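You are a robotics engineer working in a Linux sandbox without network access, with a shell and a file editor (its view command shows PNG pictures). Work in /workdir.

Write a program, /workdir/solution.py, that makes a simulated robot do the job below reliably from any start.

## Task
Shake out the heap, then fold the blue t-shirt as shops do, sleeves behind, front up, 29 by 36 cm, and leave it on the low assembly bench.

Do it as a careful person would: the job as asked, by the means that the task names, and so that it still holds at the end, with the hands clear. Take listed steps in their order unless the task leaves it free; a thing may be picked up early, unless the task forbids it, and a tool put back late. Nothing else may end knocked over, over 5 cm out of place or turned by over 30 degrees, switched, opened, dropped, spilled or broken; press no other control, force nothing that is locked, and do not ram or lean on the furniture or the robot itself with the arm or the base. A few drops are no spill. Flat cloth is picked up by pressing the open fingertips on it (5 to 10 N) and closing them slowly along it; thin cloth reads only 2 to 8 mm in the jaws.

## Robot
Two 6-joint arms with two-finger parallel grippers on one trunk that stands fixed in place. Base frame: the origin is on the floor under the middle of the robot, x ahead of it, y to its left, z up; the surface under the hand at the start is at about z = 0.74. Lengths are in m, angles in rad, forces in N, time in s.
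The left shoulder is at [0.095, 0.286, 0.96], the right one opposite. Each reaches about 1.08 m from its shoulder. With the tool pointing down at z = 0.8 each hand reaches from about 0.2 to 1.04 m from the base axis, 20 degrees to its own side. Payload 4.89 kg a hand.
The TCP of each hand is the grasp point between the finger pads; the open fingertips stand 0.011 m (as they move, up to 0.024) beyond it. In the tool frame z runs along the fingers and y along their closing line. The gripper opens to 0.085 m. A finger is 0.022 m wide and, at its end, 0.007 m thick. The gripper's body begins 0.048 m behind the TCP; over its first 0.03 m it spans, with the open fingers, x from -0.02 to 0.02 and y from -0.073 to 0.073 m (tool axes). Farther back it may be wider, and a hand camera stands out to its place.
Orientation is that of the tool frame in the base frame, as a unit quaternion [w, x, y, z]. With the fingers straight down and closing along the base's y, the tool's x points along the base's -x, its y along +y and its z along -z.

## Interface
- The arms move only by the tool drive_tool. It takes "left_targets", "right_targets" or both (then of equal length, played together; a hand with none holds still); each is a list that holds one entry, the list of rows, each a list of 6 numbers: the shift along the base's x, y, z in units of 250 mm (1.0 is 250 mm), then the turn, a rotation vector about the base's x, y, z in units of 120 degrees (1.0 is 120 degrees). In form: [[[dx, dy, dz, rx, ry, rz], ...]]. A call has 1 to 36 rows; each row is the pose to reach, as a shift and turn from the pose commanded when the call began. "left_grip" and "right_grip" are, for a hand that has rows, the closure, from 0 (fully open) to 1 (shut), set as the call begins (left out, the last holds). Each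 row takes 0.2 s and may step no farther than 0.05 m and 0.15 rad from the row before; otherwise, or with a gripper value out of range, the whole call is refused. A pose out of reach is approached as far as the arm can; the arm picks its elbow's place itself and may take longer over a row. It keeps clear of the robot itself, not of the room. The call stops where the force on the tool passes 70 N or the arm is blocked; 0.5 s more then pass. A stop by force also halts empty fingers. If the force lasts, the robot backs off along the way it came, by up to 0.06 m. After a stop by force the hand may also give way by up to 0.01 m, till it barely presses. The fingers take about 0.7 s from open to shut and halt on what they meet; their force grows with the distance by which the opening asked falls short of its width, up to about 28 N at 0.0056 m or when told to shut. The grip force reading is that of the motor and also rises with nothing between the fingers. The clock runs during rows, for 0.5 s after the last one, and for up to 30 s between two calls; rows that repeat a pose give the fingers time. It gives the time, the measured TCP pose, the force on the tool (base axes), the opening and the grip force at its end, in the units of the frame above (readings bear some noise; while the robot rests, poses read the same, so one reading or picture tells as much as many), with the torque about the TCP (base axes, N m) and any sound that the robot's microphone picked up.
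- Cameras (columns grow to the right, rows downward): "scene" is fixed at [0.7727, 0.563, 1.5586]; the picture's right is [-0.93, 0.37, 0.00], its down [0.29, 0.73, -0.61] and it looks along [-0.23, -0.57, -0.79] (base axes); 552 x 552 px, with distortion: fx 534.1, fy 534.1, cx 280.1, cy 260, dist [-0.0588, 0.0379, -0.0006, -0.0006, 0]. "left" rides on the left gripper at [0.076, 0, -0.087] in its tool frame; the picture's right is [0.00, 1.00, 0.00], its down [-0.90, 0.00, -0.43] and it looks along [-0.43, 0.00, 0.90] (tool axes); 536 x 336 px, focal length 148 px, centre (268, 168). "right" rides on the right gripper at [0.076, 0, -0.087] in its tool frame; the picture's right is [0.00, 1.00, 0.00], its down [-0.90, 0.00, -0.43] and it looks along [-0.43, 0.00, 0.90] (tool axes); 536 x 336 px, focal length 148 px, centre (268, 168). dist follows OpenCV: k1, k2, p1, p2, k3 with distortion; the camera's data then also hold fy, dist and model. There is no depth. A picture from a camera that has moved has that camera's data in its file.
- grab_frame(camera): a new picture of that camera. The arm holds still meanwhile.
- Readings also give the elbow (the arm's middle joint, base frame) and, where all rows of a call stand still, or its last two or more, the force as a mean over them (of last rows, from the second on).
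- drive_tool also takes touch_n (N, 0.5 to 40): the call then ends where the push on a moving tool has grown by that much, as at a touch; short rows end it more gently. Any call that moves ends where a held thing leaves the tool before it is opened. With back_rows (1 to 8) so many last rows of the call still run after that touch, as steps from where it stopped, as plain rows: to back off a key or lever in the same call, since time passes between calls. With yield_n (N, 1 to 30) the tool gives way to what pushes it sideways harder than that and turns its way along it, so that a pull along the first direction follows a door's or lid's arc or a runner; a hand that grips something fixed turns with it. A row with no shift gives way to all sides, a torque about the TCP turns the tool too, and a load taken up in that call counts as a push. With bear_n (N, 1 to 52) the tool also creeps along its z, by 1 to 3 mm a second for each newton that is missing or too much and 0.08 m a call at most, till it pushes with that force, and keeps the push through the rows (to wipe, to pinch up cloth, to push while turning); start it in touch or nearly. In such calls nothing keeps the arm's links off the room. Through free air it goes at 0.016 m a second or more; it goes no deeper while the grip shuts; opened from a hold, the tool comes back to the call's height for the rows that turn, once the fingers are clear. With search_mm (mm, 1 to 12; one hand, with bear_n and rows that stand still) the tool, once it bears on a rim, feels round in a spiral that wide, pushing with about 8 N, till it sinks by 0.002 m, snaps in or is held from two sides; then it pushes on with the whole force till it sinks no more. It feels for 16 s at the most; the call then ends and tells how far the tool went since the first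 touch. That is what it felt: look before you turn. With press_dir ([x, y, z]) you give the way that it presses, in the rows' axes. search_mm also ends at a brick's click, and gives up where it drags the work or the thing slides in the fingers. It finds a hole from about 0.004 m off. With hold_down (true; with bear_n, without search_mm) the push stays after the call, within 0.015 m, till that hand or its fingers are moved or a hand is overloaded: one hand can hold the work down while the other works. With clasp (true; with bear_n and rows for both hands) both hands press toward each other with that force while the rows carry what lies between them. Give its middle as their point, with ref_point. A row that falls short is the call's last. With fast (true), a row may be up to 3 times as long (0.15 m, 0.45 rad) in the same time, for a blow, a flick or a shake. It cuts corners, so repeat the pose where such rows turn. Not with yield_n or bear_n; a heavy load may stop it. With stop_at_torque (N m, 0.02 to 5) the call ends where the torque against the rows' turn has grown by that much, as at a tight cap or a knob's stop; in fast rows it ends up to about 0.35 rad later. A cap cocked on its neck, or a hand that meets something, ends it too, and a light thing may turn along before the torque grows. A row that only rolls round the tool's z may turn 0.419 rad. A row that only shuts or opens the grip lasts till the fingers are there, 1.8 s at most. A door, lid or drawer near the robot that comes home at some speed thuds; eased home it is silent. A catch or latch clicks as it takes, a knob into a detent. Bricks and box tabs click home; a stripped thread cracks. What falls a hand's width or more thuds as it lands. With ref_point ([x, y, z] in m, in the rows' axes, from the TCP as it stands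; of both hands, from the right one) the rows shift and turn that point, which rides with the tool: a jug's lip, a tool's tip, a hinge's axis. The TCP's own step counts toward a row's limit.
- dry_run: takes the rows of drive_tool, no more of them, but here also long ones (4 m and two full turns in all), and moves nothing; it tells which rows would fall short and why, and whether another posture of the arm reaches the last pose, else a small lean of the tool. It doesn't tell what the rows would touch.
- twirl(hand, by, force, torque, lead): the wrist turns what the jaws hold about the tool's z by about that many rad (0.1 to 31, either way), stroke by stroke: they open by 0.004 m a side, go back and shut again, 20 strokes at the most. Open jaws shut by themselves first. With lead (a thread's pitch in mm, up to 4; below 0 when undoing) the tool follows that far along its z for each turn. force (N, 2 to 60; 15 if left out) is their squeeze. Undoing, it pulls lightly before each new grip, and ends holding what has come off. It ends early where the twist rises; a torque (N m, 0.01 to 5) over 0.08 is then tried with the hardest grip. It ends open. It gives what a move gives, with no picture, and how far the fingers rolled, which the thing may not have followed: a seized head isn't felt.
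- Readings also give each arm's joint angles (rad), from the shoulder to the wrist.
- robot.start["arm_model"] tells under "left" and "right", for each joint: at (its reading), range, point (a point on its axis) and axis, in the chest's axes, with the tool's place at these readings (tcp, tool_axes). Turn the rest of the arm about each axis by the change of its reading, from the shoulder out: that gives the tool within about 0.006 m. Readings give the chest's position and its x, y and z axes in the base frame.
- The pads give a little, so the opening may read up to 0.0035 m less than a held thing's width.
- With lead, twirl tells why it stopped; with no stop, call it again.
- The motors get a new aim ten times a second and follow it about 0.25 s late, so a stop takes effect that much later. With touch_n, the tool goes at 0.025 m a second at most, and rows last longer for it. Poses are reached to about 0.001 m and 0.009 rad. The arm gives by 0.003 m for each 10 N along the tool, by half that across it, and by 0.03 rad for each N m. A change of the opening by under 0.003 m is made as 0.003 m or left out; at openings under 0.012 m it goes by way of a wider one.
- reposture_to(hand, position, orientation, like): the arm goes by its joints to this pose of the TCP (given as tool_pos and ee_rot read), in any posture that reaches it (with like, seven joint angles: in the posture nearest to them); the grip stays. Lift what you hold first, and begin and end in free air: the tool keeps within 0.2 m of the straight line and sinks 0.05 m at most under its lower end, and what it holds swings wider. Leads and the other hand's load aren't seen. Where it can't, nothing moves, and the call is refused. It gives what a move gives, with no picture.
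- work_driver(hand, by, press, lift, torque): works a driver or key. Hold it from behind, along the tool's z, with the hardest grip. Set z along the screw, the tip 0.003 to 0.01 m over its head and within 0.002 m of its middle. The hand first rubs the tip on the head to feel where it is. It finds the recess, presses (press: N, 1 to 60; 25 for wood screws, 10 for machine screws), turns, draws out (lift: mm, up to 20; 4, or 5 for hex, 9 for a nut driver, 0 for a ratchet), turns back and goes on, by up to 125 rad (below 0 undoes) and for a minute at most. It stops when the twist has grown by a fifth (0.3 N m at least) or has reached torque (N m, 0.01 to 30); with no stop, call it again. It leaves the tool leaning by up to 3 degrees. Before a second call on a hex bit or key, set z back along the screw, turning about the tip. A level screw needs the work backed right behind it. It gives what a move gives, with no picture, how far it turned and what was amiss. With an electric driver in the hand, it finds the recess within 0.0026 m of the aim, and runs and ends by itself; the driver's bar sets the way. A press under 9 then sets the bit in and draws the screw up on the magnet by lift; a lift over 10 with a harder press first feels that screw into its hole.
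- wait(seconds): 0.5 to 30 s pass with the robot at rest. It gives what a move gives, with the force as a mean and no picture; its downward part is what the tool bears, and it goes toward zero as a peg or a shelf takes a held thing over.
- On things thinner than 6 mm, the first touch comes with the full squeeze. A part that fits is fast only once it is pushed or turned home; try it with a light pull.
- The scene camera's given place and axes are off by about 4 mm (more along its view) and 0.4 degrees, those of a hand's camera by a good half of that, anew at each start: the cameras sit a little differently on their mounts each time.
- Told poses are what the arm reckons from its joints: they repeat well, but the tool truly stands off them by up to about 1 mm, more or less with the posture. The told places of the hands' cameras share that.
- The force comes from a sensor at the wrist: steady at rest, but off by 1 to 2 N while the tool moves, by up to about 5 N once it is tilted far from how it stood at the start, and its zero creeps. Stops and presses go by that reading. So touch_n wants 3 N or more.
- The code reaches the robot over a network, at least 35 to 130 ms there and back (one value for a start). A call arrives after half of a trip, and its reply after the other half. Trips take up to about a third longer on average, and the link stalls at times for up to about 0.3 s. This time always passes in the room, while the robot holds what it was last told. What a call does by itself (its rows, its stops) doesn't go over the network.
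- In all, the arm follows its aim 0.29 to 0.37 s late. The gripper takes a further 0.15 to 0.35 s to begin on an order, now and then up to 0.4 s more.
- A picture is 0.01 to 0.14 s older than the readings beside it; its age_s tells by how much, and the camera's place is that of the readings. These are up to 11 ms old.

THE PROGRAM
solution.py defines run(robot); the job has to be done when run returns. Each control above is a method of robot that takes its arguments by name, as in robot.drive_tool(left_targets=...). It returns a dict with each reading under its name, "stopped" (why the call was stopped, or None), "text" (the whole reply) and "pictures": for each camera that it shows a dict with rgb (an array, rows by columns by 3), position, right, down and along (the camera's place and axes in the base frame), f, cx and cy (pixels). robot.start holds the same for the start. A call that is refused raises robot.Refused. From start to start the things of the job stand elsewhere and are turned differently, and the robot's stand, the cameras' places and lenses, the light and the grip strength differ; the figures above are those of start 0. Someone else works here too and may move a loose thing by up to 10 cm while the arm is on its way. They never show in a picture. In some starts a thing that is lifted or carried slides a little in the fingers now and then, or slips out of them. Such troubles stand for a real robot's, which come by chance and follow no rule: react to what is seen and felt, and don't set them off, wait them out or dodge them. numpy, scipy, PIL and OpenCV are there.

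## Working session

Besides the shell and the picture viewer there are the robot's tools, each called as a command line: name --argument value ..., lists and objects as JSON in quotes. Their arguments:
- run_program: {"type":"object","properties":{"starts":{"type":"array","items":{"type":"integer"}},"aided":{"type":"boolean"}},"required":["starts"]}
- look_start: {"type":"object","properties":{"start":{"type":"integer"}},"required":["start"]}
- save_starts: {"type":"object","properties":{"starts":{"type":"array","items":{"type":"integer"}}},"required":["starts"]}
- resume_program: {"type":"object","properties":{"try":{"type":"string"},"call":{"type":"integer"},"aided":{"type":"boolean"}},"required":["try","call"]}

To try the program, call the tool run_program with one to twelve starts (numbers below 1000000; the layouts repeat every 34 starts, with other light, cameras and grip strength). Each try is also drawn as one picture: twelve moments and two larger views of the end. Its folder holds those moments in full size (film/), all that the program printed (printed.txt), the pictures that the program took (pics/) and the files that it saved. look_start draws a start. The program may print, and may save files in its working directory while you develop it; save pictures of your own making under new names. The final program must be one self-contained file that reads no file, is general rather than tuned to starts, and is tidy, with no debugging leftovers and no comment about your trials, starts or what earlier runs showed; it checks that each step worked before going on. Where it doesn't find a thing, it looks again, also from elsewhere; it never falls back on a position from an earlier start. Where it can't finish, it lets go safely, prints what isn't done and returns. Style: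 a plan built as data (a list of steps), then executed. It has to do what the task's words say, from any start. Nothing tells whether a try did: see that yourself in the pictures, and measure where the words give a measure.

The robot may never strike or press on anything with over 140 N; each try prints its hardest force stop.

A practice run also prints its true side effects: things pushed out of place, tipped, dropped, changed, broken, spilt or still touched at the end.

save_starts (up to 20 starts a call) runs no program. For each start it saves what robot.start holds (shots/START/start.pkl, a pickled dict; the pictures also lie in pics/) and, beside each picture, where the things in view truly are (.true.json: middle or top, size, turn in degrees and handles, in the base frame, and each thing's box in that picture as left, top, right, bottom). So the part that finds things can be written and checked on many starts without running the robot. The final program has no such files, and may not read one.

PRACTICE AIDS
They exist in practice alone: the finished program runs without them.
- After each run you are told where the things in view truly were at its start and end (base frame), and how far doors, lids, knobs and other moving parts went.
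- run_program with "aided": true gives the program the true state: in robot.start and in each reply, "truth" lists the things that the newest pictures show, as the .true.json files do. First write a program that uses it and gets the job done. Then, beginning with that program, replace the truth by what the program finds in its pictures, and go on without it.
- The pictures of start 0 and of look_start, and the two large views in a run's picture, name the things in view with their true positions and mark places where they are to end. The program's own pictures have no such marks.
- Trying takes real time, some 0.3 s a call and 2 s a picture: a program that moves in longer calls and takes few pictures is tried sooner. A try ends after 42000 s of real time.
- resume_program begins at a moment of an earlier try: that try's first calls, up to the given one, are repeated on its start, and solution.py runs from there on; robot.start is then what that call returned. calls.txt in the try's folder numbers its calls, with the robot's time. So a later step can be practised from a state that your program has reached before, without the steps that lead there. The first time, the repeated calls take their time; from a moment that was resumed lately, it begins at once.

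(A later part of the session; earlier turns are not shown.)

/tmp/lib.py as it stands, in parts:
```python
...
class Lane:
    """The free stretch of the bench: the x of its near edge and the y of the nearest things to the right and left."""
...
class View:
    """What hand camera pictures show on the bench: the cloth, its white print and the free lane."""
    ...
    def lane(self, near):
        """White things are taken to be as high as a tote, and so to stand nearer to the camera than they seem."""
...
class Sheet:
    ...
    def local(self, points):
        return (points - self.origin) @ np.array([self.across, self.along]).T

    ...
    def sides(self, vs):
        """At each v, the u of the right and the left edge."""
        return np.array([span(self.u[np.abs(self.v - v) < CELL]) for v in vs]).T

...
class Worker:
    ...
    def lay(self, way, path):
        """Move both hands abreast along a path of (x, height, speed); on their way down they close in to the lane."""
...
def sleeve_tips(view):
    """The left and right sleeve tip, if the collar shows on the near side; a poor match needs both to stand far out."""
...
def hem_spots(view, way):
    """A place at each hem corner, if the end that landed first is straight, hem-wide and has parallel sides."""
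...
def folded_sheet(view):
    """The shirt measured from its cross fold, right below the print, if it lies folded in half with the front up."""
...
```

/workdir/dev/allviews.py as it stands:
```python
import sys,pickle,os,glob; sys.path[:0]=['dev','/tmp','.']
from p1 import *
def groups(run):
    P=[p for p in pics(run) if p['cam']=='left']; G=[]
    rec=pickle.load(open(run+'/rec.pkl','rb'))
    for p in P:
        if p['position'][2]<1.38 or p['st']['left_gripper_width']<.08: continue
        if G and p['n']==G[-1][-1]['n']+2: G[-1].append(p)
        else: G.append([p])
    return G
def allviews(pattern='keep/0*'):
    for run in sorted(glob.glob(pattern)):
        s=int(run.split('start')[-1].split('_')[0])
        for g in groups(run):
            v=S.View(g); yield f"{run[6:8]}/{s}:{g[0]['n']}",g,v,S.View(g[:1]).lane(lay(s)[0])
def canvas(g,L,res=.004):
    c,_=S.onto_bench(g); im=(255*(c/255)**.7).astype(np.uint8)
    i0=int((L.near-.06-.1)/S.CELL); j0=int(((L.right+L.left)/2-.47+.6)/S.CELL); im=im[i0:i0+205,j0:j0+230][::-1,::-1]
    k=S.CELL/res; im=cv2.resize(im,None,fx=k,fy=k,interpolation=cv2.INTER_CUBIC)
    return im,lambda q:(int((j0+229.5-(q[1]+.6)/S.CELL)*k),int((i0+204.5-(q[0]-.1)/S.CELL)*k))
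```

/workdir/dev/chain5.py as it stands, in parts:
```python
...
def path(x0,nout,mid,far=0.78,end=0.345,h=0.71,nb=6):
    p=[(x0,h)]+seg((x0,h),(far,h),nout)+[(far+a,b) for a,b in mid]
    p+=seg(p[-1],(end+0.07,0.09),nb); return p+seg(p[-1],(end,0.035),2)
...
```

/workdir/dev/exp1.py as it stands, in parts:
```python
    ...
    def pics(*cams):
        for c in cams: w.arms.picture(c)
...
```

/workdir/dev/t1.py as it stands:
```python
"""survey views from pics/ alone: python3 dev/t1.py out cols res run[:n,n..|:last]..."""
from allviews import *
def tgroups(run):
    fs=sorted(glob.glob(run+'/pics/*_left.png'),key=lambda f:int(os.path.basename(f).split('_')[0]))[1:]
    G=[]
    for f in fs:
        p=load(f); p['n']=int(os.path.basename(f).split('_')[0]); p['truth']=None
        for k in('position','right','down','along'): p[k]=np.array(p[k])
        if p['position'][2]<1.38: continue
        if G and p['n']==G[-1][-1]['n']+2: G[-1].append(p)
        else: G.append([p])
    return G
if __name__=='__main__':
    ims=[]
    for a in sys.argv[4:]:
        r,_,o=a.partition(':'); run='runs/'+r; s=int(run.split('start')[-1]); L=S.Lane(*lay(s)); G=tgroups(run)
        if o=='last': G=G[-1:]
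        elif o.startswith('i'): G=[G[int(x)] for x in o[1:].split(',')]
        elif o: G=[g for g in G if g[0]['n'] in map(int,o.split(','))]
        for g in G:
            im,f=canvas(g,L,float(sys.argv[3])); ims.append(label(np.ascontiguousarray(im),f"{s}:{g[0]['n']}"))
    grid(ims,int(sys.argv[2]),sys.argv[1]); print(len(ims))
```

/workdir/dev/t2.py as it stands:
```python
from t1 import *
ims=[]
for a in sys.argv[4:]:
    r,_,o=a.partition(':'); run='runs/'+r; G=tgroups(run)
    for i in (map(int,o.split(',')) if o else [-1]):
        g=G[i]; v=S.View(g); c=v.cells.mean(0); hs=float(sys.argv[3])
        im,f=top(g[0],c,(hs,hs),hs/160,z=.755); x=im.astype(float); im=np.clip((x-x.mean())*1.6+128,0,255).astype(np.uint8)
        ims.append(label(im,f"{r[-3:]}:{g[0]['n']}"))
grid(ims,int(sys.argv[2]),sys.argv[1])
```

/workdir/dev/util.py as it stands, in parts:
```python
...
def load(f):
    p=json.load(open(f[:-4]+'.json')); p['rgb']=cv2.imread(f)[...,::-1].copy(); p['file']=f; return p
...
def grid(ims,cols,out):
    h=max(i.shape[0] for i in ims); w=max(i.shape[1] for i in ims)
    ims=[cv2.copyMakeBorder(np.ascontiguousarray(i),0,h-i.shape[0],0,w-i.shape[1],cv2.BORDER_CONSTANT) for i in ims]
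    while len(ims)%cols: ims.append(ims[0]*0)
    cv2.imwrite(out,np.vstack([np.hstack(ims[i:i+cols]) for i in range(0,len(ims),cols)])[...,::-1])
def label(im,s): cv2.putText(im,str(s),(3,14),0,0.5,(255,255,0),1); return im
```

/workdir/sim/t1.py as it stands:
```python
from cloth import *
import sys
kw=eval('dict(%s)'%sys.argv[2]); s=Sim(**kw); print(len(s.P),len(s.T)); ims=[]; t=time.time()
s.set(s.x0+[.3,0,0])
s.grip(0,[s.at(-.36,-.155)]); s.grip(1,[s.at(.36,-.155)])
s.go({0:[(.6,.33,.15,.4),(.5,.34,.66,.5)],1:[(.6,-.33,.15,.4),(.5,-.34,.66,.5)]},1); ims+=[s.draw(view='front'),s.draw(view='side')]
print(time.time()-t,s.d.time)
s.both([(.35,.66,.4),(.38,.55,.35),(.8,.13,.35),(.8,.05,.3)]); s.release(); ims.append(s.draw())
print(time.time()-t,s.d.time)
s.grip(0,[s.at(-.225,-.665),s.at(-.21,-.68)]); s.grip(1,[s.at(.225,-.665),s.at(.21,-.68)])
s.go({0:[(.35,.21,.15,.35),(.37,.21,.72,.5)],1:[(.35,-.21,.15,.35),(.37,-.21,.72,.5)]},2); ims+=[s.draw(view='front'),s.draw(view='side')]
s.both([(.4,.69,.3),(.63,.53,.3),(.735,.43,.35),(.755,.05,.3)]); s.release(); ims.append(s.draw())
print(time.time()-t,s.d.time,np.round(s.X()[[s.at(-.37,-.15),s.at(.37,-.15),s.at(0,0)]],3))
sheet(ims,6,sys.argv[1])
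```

View /workdir/v/a.png

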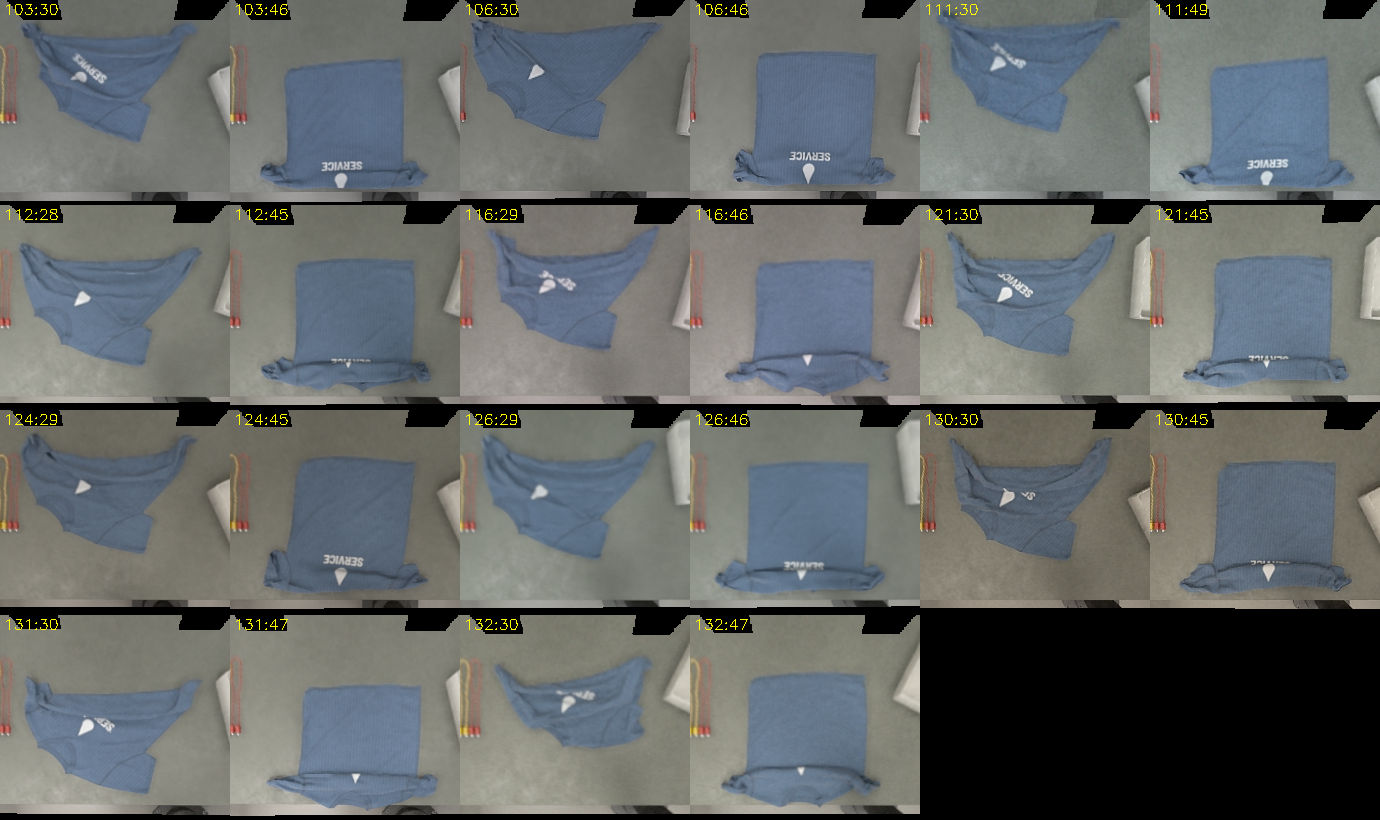

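View /workdir/v/b.png

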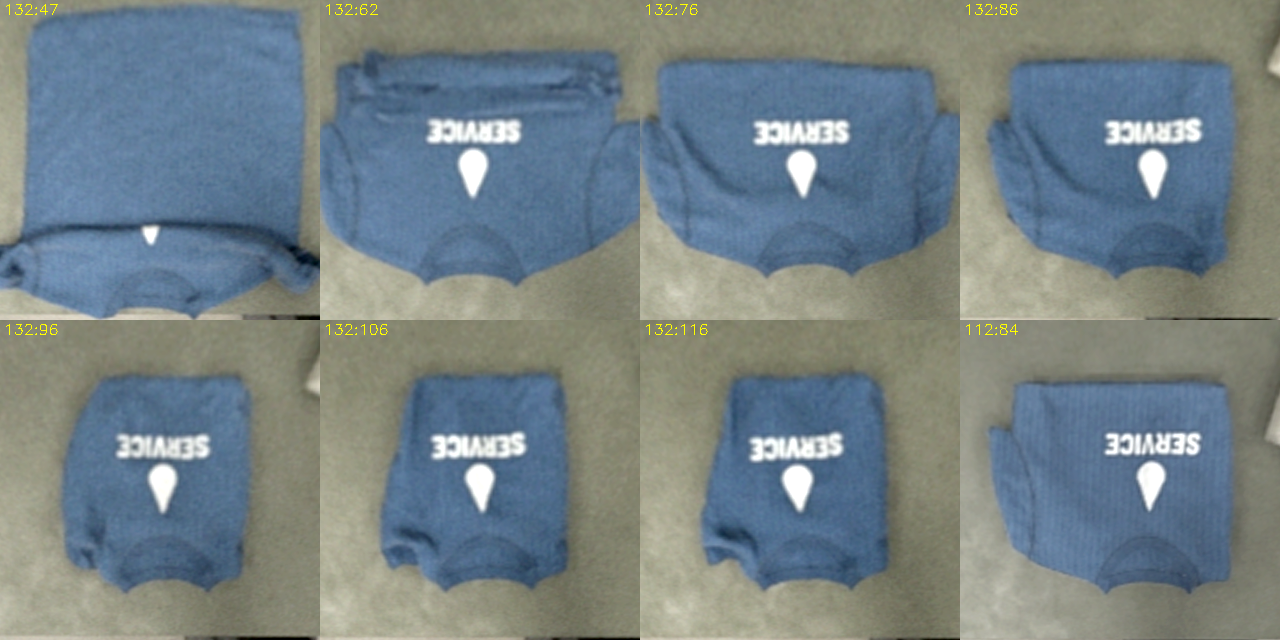

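```bash
cd /workdir; cat > dev/t3.py <<'E'
from t1 import *
run='runs/018_start135'; G=tgroups(run); ims=[]
steps=['out','end','out','sh','body','out','end','out','end','out','end','out','sl','sh','-']
for g,st in zip(G,steps):
    if st not in('out','end'): continue
    v=S.View(g); L=S.View(g[:1]).lane(lay(135)[0])
    mv=(S.shake_out if st=='out' else S.shake_by_other_end)(v,L,1,{2:0,56:1,112:2,158:3,205:4,251:5}.get(g[0]['n'],0))
    spot=mv[0][1]['left']; c=(v.cells.min(0)+v.cells.max(0))/2
    im,f=top(g[0],c,(.25,.43),.0017,z=.75); x=im.astype(float); im=np.clip((x-x.mean())*1.8+128,0,255).astype(np.uint8)
    cv2.circle(im,f(spot),4,(255,0,255),-1); print(g[0]['n'],st,spot.round(3),mv[0][2])
    ims.append(label(im,f"{g[0]['n']} {st}"))
grid(ims,3,'v/a.png')
ims=[]
for f in sorted(glob.glob(run+'/pics/*_right.png'))[1:]:
    p=load(f); ims.append(label(p['rgb'].copy(),f[-13:]))
grid(ims,3,'v/b.png')
E
python3 dev/t3.py
```

```text
2 out [0.571 0.38 ] -0.8376802241897296
28 end [0.686 0.167] 2.24307152059101
56 out [0.881 0.141] 4.172384417849626
112 out [0.695 0.173] 3.44036552024654
135 end [0.79  0.131] 2.545774219914203
158 out [0.847 0.123] 3.6824171761144635
183 end [0.839 0.122] 2.473172113013402
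205 out [0.869 0.122] 3.7964411215447855
229 end [0.831 0.122] 2.4788784098428334
251 out [0.638 0.336] 1.7923722412245944
```

View /workdir/v/a.png

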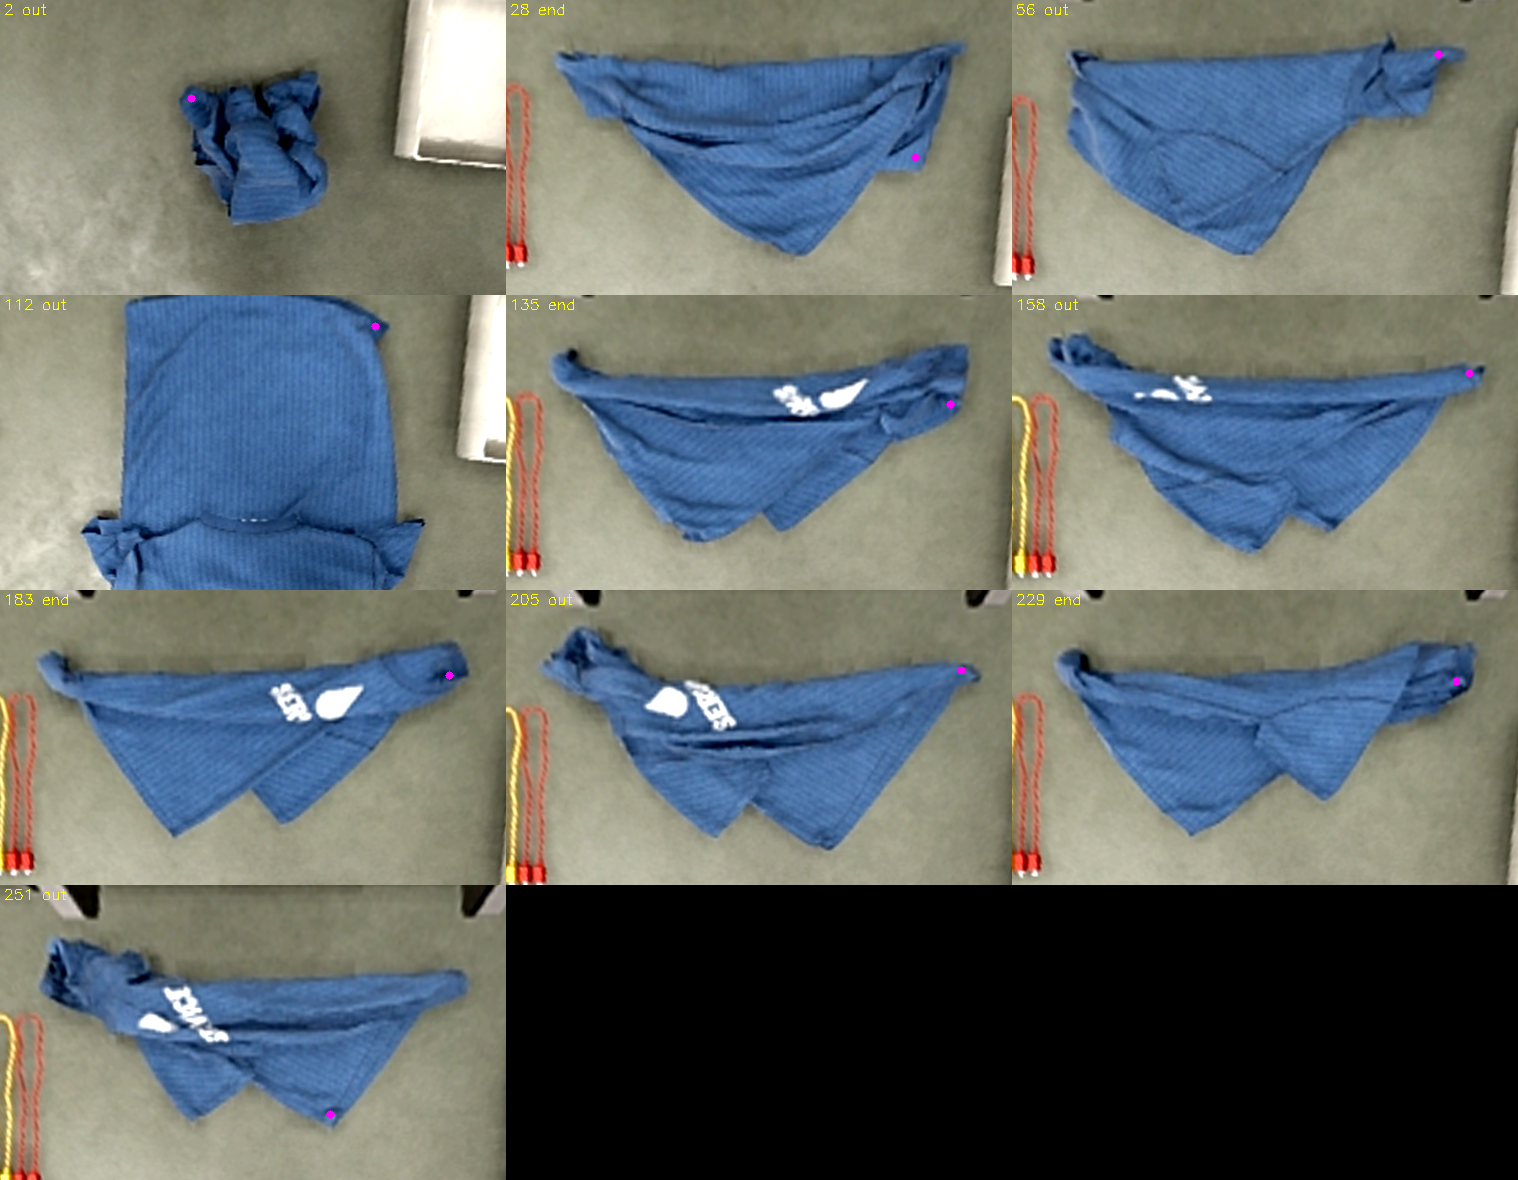

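View /workdir/v/b.png

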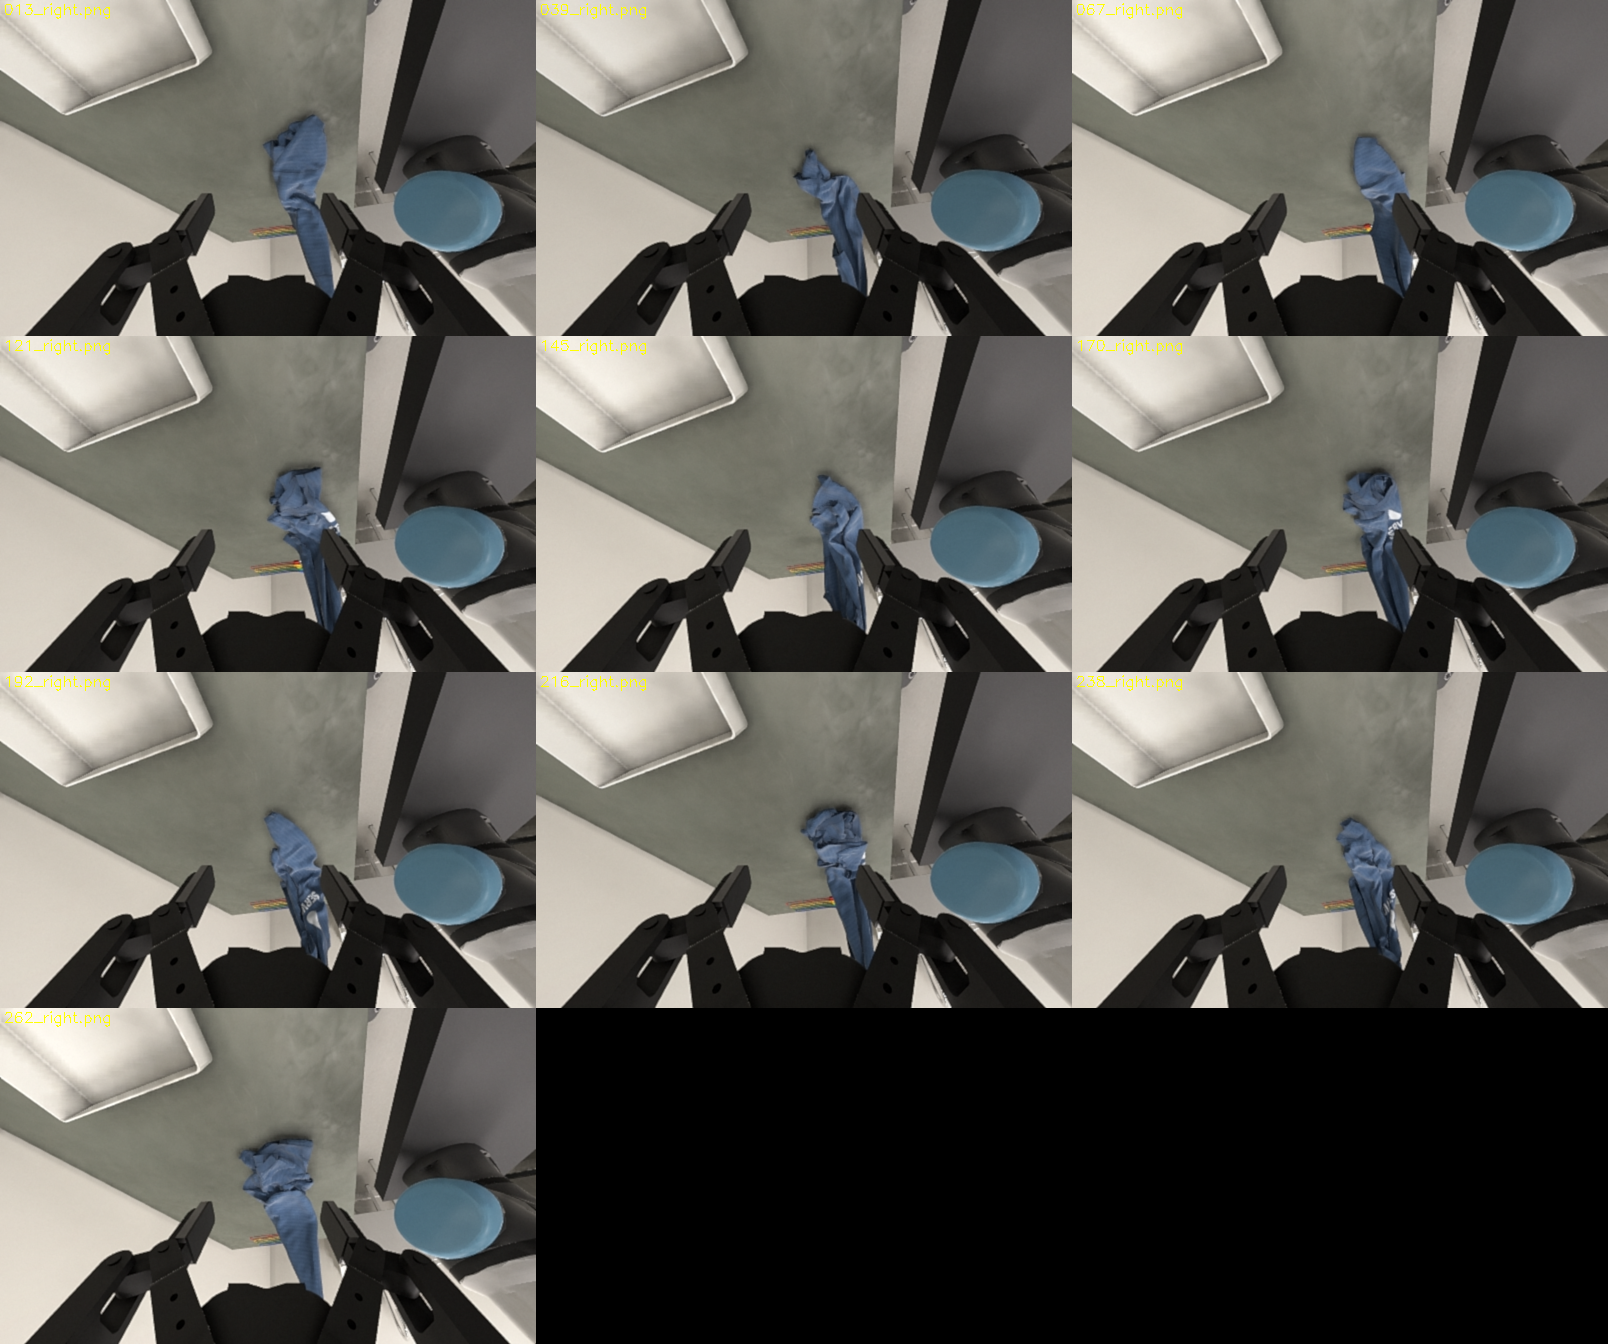

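```bash
cd /workdir; ls -l --time-style=full-iso runs/018_start135/pics | awk '{print $7,$9}' | grep png | sed -n '1p;8p;16p;$p'; ls -l --time-style=full-iso runs/018_start*/film.png | awk '{print $6,$7,$9}'; cat dev/h4.py; ls keep | tr '\n' ' '; head -20 keep/017_start92/log.txt; cat runs/017_start92/printed.txt runs/017_start98/printed.txt
```

```text
00:00:00.000000000 000_left.png
00:00:00.000000000 056_left.png
00:00:00.000000000 158_left.png
00:00:00.000000000 301_left.png
1970-01-01 00:00:00.000000000 runs/018_start103/film.png
1970-01-01 00:00:00.000000000 runs/018_start106/film.png
1970-01-01 00:00:00.000000000 runs/018_start111/film.png
1970-01-01 00:00:00.000000000 runs/018_start112/film.png
1970-01-01 00:00:00.000000000 runs/018_start116/film.png
1970-01-01 00:00:00.000000000 runs/018_start121/film.png
1970-01-01 00:00:00.000000000 runs/018_start124/film.png
1970-01-01 00:00:00.000000000 runs/018_start126/film.png
1970-01-01 00:00:00.000000000 runs/018_start130/film.png
1970-01-01 00:00:00.000000000 runs/018_start131/film.png
1970-01-01 00:00:00.000000000 runs/018_start132/film.png
1970-01-01 00:00:00.000000000 runs/018_start135/film.png
from allviews import *
H=pickle.load(open('/tmp/heaps.pkl','rb'))
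for n,g,oc,L in H:
    v=S.View(g); m=S.shake_out(v,S.Lane(*L),1,0); sp=m[0][1]['left']
    print(n[4:],(sp-oc[2,:2]).round(3),round(float(np.degrees(S.wrap(m[0][2],np.pi)))),end=' | ')
print()
ims=[]
for a in sys.argv[1:]:
    r,_,o=a.partition(':'); run='keep/'+r; s=int(run.split('start')[-1]); L=S.Lane(*lay(s))
    for g in groups(run):
        if str(g[0]['n']) not in o.split(','): continue
        v=S.View(g); im,f=canvas(g,L); im=np.ascontiguousarray(im); t=g[0]['truth']
        if t:
            for q,c in zip(t['own_corners']+[t['neck']],[(255,0,0)]*2+[(0,255,255)]*2+[(255,255,0)]): cv2.circle(im,f(q),2,c,-1)
        cv2.circle(im,f(S.shake_out(v,L,1,1)[0][1]['left']),6,(0,255,0),1); cv2.circle(im,f(S.shake_by_other_end(v,L)[0][1]['left']),4,(255,0,255),1)
        ims.append(label(im,f"{s}:{g[0]['n']}"))
grid(ims,6,'v/a.png')
011_start12 011_start17 011_start2 011_start25 011_start3 011_start7 012_start1 012_start12 012_start16 012_start29 012_start3 012_start30 014_start30 015_start30 016_start34 016_start36 016_start37 016_start42 016_start43 016_start44 016_start48 016_start51 016_start54 016_start55 016_start60 016_start63 017_start100 017_start70 017_start73 017_start75 017_start76 017_start79 017_start88 017_start92 017_start94 017_start95 017_start98 017_start99 1 [5] t=2.4 survey n=3 L(0.580 0.351 1.361) w85.3 F(0.5 -0.2 0.3) R(0.421 -0.339 1.100) w85.3 F(0.1 0.2 -0.4) 
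2 pic left survey 
   # STEP shake out the heap [0.244 0.062 0.824] area 0.043 print None way 1
3 [84] t=5.8 pinch n=7 L(0.396 0.373 0.768) w50.3 F(0.1 0.3 0.3) 
4 [154] t=7.2 pinch n=3 L(0.396 0.374 0.763) w50.7 F(-1.4 -0.6 4.8) 
5 [303] t=9.5 pinch n=1 L(0.397 0.374 0.766) w6.1 F(1.2 0.5 6.5) 
6 [497] t=12.7 lift n=11 L(0.443 0.001 1.637) w5.4 F(0.2 2.5 -0.3) 
7 [662] t=16.6 shake n=8 L(0.443 0.002 1.637) w5.1 F(0.1 2.3 -0.3) 
8 [851] t=20.7 carry n=12 L(0.445 0.662 1.121) w4.8 F(-0.1 -0.2 -0.5) 
9 [965] t=23.1 pinch_trail_end n=4 R(0.413 0.112 1.020) w85.3 F(0.7 -0.2 -0.8) 
10 pic right pinch_trail_end 
11 [1068] t=25.4 pinch_trail_end/pinch n=6 R(0.557 0.378 0.768) w50.3 F(0.5 0.1 -0.1) 
12 [1124] t=26.8 pinch_trail_end/pinch n=3 R(0.557 0.378 0.763) w51.3 F(-0.3 -0.3 7.5) 
13 [1377] t=32.5 pinch_trail_end/pinch n=1 R(0.557 0.379 0.767) w6.1 F(-1.0 1.2 7.5) 
14 [1523] t=35.8 spread/lift n=8 L(0.289 0.672 1.329) w4.8 F(0.1 0.3 1.5) R(0.289 0.213 1.325) w4.8 F(0.2 0.5 -1.1) 
15 [1743] t=39.7 spread/stretch/carry n=14 L(0.289 0.736 1.330) w4.4 F(-0.7 -1.0 -0.9) R(0.290 0.149 1.325) w4.8 F(0.1 1.4 -0.7) STOP stopped in row 10 (left hand): the force on the tool changed by as muc 
16 [1844] t=41.5 spread/stretch/carry n=1 L(0.290 0.730 1.329) w4.4 F(-0.3 -0.8 -2.0) R(0.290 0.154 1.325) w4.8 F(0.6 1.0 -1.1) 
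17 [2045] t=45.7 shake n=8 L(0.290 0.730 1.329) w4.4 F(0.2 -0.9 -1.6) R(0.290 0.153 1.325) w4.8 F(-0.1 1.0 -1.0) 
18 pic scene  
19 [2272] t=49.5 lay/carry n=13 L(0.836 0.731 0.790) w4.4 F(0.3 -0.6 0.6) R(0.835 0.153 0.789) w4.8 F(0.4 0.8 -0.5) 
2 s: shake out the heap
58 s: draw the hem within reach
74 s: spread the shoulders
106 s: spread the body, front up
134 s: spread the shoulders
167 s: spread the body, front up
197 s: shake out the heap
249 s: draw the hem within reach
263 s: spread the shoulders
292 s: shake out the heap
336 s: draw the hem within reach
349 s: spread the shoulders
379 s: shake out the heap
425 s: spread the sleeves
453 s: draw the hem within reach
468 s: spread the shoulders
CRASH e
    self.readings = self.robot.drive_tool(**options)
                    ~~~~~~~~~~~~~~~~~~~~~^^^^^^^^^^^
  File "solution.py", line 941, in call
    if _time.time()-s.t0>_CAP: raise KeyError('real time cap')
                               ^^^^^^^^^^^^^^^^^^^^^^^^^^^^^^^
KeyError: 'real time cap'

2 s: shake out the heap
55 s: spread the sleeves
83 s: draw the hem within reach
98 s: spread the shoulders
132 s: shake out the heap
182 s: draw the hem within reach
198 s: spread the shoulders
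231 s: shake out the heap
282 s: draw the hem within reach
300 s: spread the shoulders
334 s: shake out the heap
382 s: draw the hem within reach
398 s: spread the shoulders
426 s: shake out the heap
CRASH e
    self.readings = self.robot.drive_tool(**options)
                    ~~~~~~~~~~~~~~~~~~~~~^^^^^^^^^^^
  File "solution.py", line 941, in call
    if _time.time()-s.t0>_CAP: raise KeyError('real time cap')
                               ^^^^^^^^^^^^^^^^^^^^^^^^^^^^^^^
KeyError: 'real time cap'
```

```bash
cd /workdir; cat > dev/t4.py <<'E'
"""all views that follow a trail pinch, with the pinch that led to them"""
from t1 import *
out=[]
for run in sorted(glob.glob('keep/0*')):
    s=int(run.split('start')[-1]); P=pics(run); rec=pickle.load(open(run+'/rec.pkl','rb')); G=groups(run)
    for a,b in zip(G,G[1:]):
        if any(p['cam']=='right' and a[-1]['n']<p['n']<b[0]['n'] for p in P):
            sp=next((res['left_tool_pos'][:2] for n,name,kw,res in rec if n>a[-1]['n'] and 'left_tool_pos' in res and res['left_tool_pos'][2]<.8),None)
            out.append((f"{run[6:8]}/{s}:{b[0]['n']}",s,b,a,sp))
for run in sorted(glob.glob('runs/018*')):
    s=int(run.split('start')[-1]); G=tgroups(run); R=[int(os.path.basename(f)[:3]) for f in glob.glob(run+'/pics/*_right.png')]
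    for a,b in zip(G,G[1:]):
        if any(a[-1]['n']<n<b[0]['n'] for n in R): out.append((f"18/{s}:{b[0]['n']}",s,b,a,None))
pickle.dump(out,open('/tmp/posts.pkl','wb'))
ims=[]
for name,s,g,a,sp in out:
    v=S.View(g); L=S.Lane(*lay(s)); good=bool(S.sleeve_tips(v)); hem=bool(S.hem_spots(v,1))
    print(name,'good' if good else 'hem' if hem else 'BAD',end=' | ')
    if good or hem: continue
    c=(v.cells.min(0)+v.cells.max(0))/2
    im,f=top(g[0],c,(.27,.44),.0029,z=.75); x=im.astype(float); im=np.clip((x-x.mean())*1.8+128,0,255).astype(np.uint8); t=g[0]['truth']
    if t:
        for q,c in zip(t['own_corners']+[t['neck']],[(255,0,0)]*2+[(0,255,255)]*2+[(255,255,0)]): cv2.circle(im,f(q),3,c,-1)
    ims.append(label(im,name))
grid(ims,5,'v/a.png')
E
python3 dev/t4.py
```

```text
11/12:24 good | 11/17:24 BAD | 11/17:48 BAD | 11/17:70 good | 11/2:24 BAD | 11/2:74 hem | 11/25:24 good | 11/3:24 good | 11/7:24 good | 12/1:23 good | 12/12:23 hem | 12/16:23 good | 12/29:23 good | 12/29:44 BAD | 12/29:91 good | 12/3:23 BAD | 12/3:46 BAD | 12/3:82 good | 12/30:23 good | 16/34:23 BAD | 16/36:23 BAD | 16/36:56 BAD | 16/37:23 good | 16/42:23 good | 16/43:23 good | 16/43:108 good | 16/44:23 BAD | 16/44:87 BAD | 16/44:102 BAD | 16/44:115 BAD | 16/44:136 good | 16/48:23 good | 16/48:82 good | 16/48:157 hem | 16/48:193 good | 16/51:23 good | 16/51:98 BAD | 16/51:121 good | 16/54:23 good | 16/54:98 BAD | 16/54:140 good | 16/55:23 good | 16/60:23 good | 16/60:98 BAD | 16/60:119 good | 16/60:180 BAD | 16/63:23 good | 16/63:82 good | 16/63:157 BAD | 16/63:172 BAD | 17/100:23 good | 17/70:23 BAD | 17/73:23 BAD | 17/73:56 BAD | 17/75:23 good | 17/76:23 BAD | 17/76:78 good | 17/79:23 BAD | 17/88:23 good | 17/92:23 BAD | 17/92:108 BAD | 17/92:150 BAD | 17/92:192 good | 17/94:23 good | 17/95:23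 good | 17/98:23 good | 17/98:78 BAD | 17/98:120 BAD | 17/98:162 BAD | 17/99:23 BAD | 18/103:30 good | 18/106:30 good | 18/111:30 good | 18/112:28 good | 18/116:29 good | 18/121:30 good | 18/124:29 good | 18/126:29 good | 18/130:30 good | 18/131:30 good | 18/132:30 good | 18/135:28 BAD | 18/135:56 BAD | 18/135:82 hem | 18/135:135 BAD | 18/135:158 BAD | 18/135:183 BAD | 18/135:205 BAD | 18/135:229 BAD | 18/135:251 BAD | 18/135:275 good | 
```

View /workdir/v/a.png

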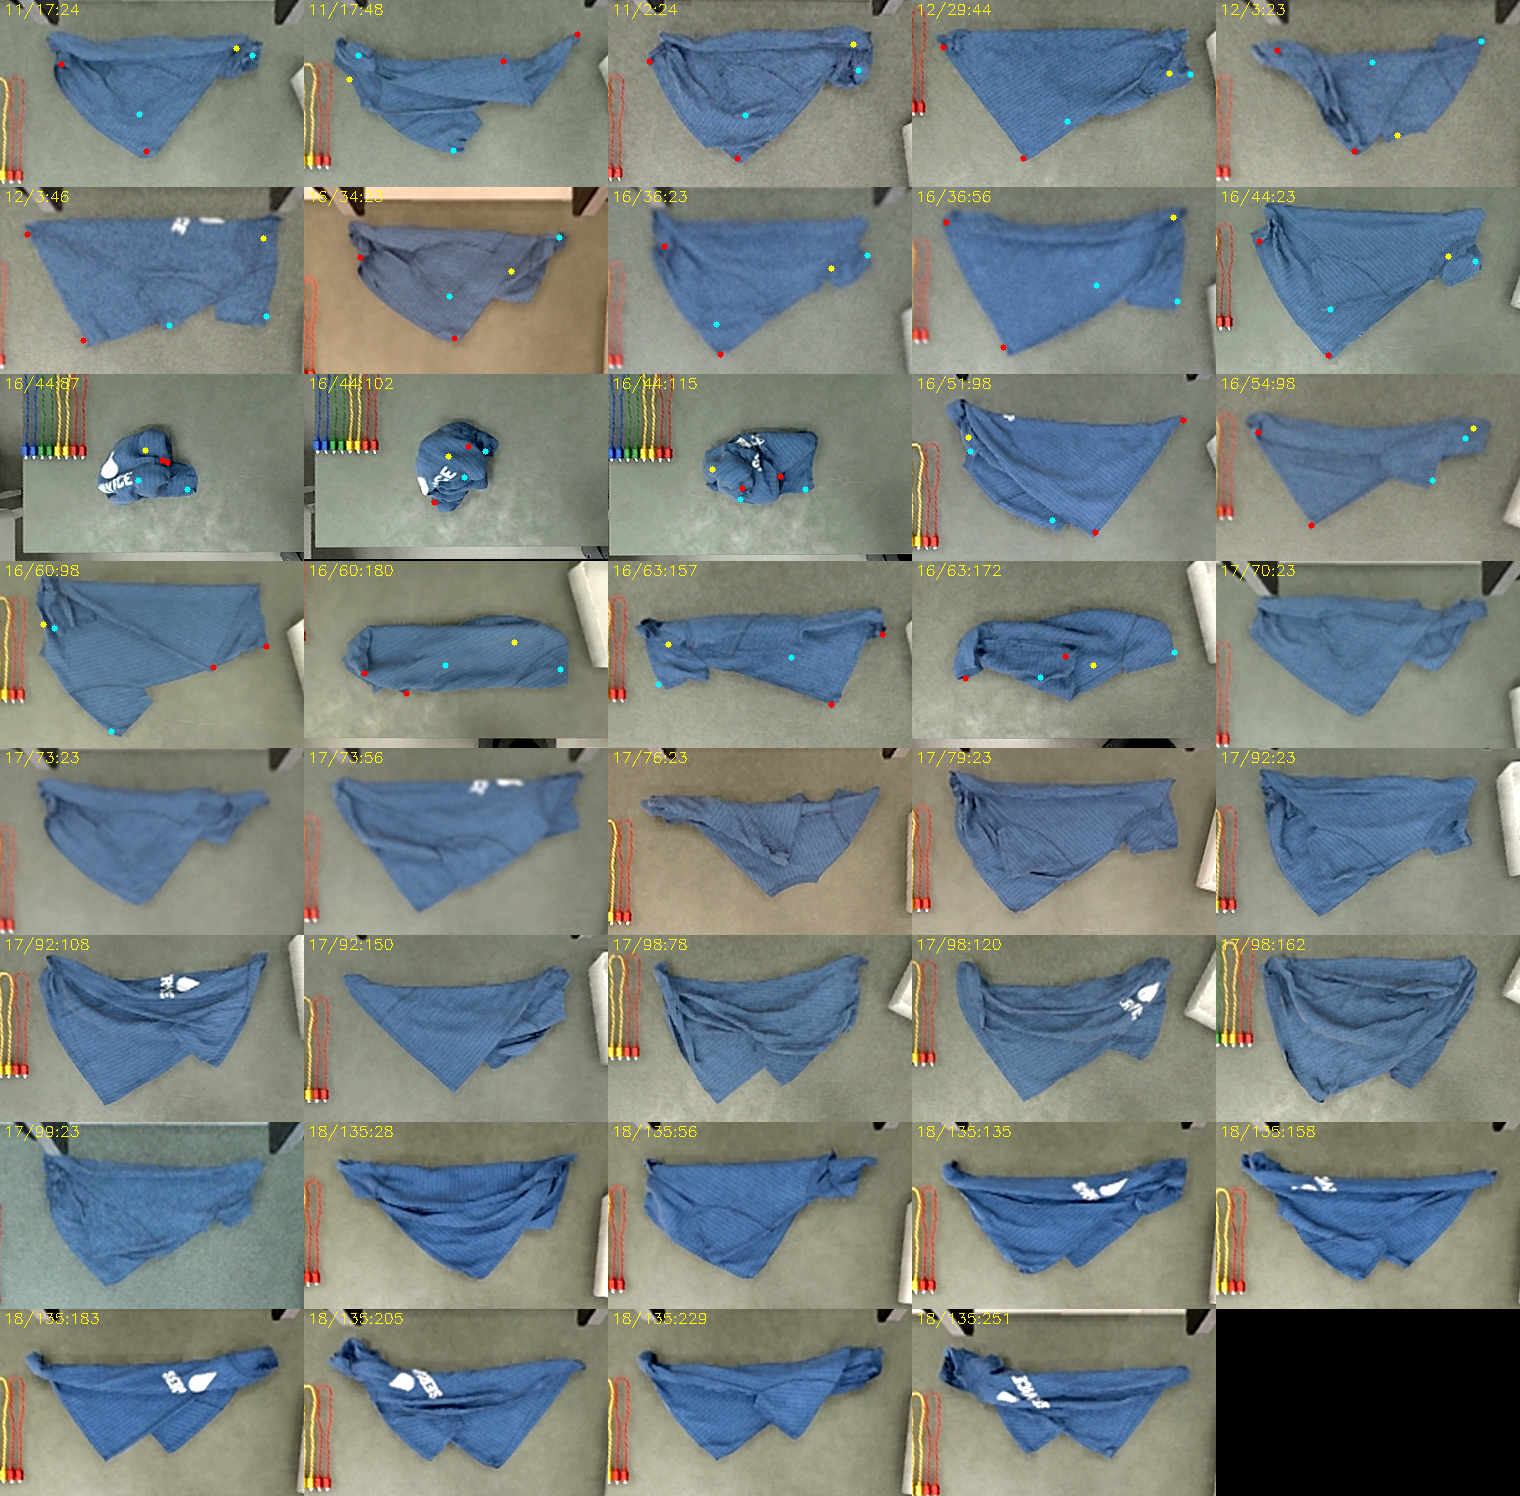

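```bash
cd /workdir; sed -i 's/hs\/160/hs\/float(os.environ.get("PX",160))/' dev/t2.py; PX=125 python3 dev/t2.py v/a.png 6 0.33 $(for r in $(ls runs | grep 018_ | grep -v 135); do echo $r:4,5,6; done); cat > dev/t5.py <<'E'
from t1 import *
for run in sorted(glob.glob(sys.argv[1])):
    for g in tgroups(run):
        v=S.View(g); sh=v.area>.07 and S.folded_sheet(v)
        if not sh: continue
        r,l=sh.sides(np.array([.04,.12,.2,.27]))
        print(f"{run[5:]}:{g[0]['n']} len {sh.length:.3f} pv {sh.local(v.print)[1]:.3f} R{r.round(3)} L{l.round(3)} ptp {np.ptp(sh.u):.3f} fill {v.area/np.ptp(sh.u)/np.ptp(sh.v):.2f} parea {v.print_area:.4f}")
E
python3 dev/t5.py 'runs/018*'
```

```text
018_start103:76 len 0.361 pv 0.136 R[-0.243 -0.27  -0.252 -0.227] L[0.247 0.284 0.274 0.247] ptp 0.553 fill 0.84 parea 0.0086
018_start103:86 len 0.359 pv 0.132 R[-0.13  -0.132 -0.134 -0.125] L[0.245 0.298 0.292 0.257] ptp 0.433 fill 0.88 parea 0.0083
018_start103:96 len 0.359 pv 0.130 R[-0.133 -0.145 -0.153 -0.157] L[0.133 0.137 0.137 0.129] ptp 0.292 fill 0.92 parea 0.0074
018_start106:75 len 0.358 pv 0.135 R[-0.244 -0.265 -0.258 -0.231] L[0.246 0.277 0.272 0.247] ptp 0.545 fill 0.86 parea 0.0075
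018_start106:86 len 0.359 pv 0.133 R[-0.128 -0.13  -0.125 -0.12 ] L[0.242 0.28  0.269 0.246] ptp 0.409 fill 0.88 parea 0.0073
018_start106:96 len 0.356 pv 0.127 R[-0.129 -0.129 -0.124 -0.12 ] L[0.141 0.149 0.15  0.146] ptp 0.278 fill 0.94 parea 0.0062
018_start111:80 len 0.366 pv 0.137 R[-0.238 -0.276 -0.262 -0.235] L[0.24  0.275 0.273 0.235] ptp 0.552 fill 0.83 parea 0.0086
018_start111:90 len 0.371 pv 0.140 R[-0.135 -0.13  -0.126 -0.121] L[0.232 0.289 0.281 0.25 ] ptp 0.424 fill 0.85 parea 0.0083
018_start111:100 len 0.371 pv 0.140 R[-0.151 -0.15  -0.154 -0.145] L[0.135 0.14  0.132 0.125] ptp 0.293 fill 0.91 parea 0.0069
018_start112:74 len 0.354 pv 0.129 R[-0.247 -0.25  -0.242 -0.225] L[0.235 0.272 0.26  0.237] ptp 0.521 fill 0.87 parea 0.0081
018_start112:84 len 0.358 pv 0.129 R[-0.131 -0.138 -0.138 -0.133] L[0.239 0.28  0.268 0.249] ptp 0.420 fill 0.88 parea 0.0077
018_start112:94 len 0.354 pv 0.126 R[-0.132 -0.145 -0.145 -0.142] L[0.118 0.137 0.141 0.14 ] ptp 0.285 fill 0.92 parea 0.0066
018_start116:29 len 0.381 pv 0.109 R[-0.362 -0.297 -0.227 -0.246] L[0.228 0.226 0.179 0.12 ] ptp 0.680 fill 0.53 parea 0.0049
018_start116:75 len 0.356 pv 0.128 R[-0.249 -0.276 -0.259 -0.23 ] L[0.233 0.278 0.263 0.232] ptp 0.556 fill 0.83 parea 0.0083
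018_start116:86 len 0.361 pv 0.129 R[-0.135 -0.141 -0.142 -0.14 ] L[0.231 0.281 0.264 0.238] ptp 0.427 fill 0.86 parea 0.0084
018_start116:96 len 0.357 pv 0.122 R[-0.141 -0.148 -0.151 -0.15 ] L[0.117 0.118 0.119 0.116] ptp 0.269 fill 0.95 parea 0.0064
018_start121:30 len 0.380 pv 0.117 R[-0.349 -0.287 -0.217 -0.243] L[0.241 0.231 0.221 0.136] ptp 0.669 fill 0.55 parea 0.0064
018_start121:75 len 0.364 pv 0.131 R[-0.25  -0.24  -0.234 -0.232] L[0.248 0.286 0.28  0.25 ] ptp 0.534 fill 0.85 parea 0.0075
018_start121:85 len 0.365 pv 0.131 R[-0.123 -0.133 -0.13  -0.128] L[0.251 0.293 0.284 0.262] ptp 0.424 fill 0.87 parea 0.0076
018_start121:95 len 0.360 pv 0.126 R[-0.133 -0.137 -0.141 -0.133] L[0.133 0.141 0.141 0.137] ptp 0.280 fill 0.94 parea 0.0069
018_start124:75 len 0.369 pv 0.146 R[-0.233 -0.281 -0.269 -0.245] L[0.233 0.261 0.257 0.237] ptp 0.540 fill 0.85 parea 0.0086
018_start124:85 len 0.370 pv 0.144 R[-0.138 -0.141 -0.14  -0.134] L[0.236 0.273 0.271 0.248] ptp 0.414 fill 0.88 parea 0.0082
018_start124:95 len 0.373 pv 0.144 R[-0.151 -0.156 -0.161 -0.157] L[0.12  0.127 0.122 0.114] ptp 0.289 fill 0.91 parea 0.0078
018_start126:77 len 0.362 pv 0.135 R[-0.231 -0.262 -0.256 -0.226] L[0.251 0.264 0.25  0.232] ptp 0.529 fill 0.86 parea 0.0086
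018_start126:87 len 0.367 pv 0.133 R[-0.119 -0.122 -0.125 -0.124] L[0.251 0.272 0.253 0.234] ptp 0.397 fill 0.88 parea 0.0086
018_start126:97 len 0.368 pv 0.133 R[-0.13  -0.132 -0.134 -0.127] L[0.136 0.138 0.14  0.139] ptp 0.276 fill 0.95 parea 0.0083
018_start130:75 len 0.359 pv 0.132 R[-0.246 -0.271 -0.255 -0.227] L[0.237 0.292 0.284 0.256] ptp 0.562 fill 0.83 parea 0.0071
018_start130:85 len 0.359 pv 0.134 R[-0.124 -0.131 -0.131 -0.127] L[0.238 0.319 0.331 0.267] ptp 0.472 fill 0.82 parea 0.0070
018_start130:95 len 0.360 pv 0.133 R[-0.141 -0.153 -0.156 -0.156] L[0.129 0.145 0.146 0.13 ] ptp 0.304 fill 0.92 parea 0.0065
018_start131:30 len 0.397 pv 0.127 R[-0.389 -0.317 -0.237 -0.245] L[0.281 0.265 0.225 0.141] ptp 0.704 fill 0.60 parea 0.0044
018_start131:76 len 0.365 pv 0.137 R[-0.239 -0.271 -0.259 -0.231] L[0.231 0.283 0.271 0.239] ptp 0.556 fill 0.84 parea 0.0080
018_start131:86 len 0.369 pv 0.137 R[-0.136 -0.137 -0.137 -0.126] L[0.23  0.294 0.286 0.257] ptp 0.433 fill 0.85 parea 0.0081
018_start131:96 len 0.367 pv 0.131 R[-0.163 -0.17  -0.164 -0.138] L[0.135 0.137 0.134 0.12 ] ptp 0.305 fill 0.89 parea 0.0060
018_start132:62 len 0.397 pv 0.156 R[-0.252 -0.29  -0.3   -0.286] L[0.234 0.268 0.275 0.265] ptp 0.578 fill 0.81 parea 0.0084
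018_start132:76 len 0.366 pv 0.144 R[-0.223 -0.275 -0.266 -0.253] L[0.252 0.28  0.273 0.242] ptp 0.560 fill 0.83 parea 0.0085
018_start132:86 len 0.374 pv 0.147 R[-0.133 -0.14  -0.134 -0.128] L[0.249 0.279 0.276 0.246] ptp 0.424 fill 0.85 parea 0.0080
018_start132:96 len 0.367 pv 0.142 R[-0.147 -0.148 -0.146 -0.139] L[0.131 0.166 0.176 0.167] ptp 0.324 fill 0.89 parea 0.0075
018_start132:106 len 0.365 pv 0.143 R[-0.15  -0.149 -0.152 -0.147] L[0.124 0.137 0.162 0.171] ptp 0.322 fill 0.89 parea 0.0079
018_start132:116 len 0.360 pv 0.143 R[-0.152 -0.151 -0.154 -0.153] L[0.122 0.139 0.156 0.166] ptp 0.320 fill 0.89 parea 0.0081
```

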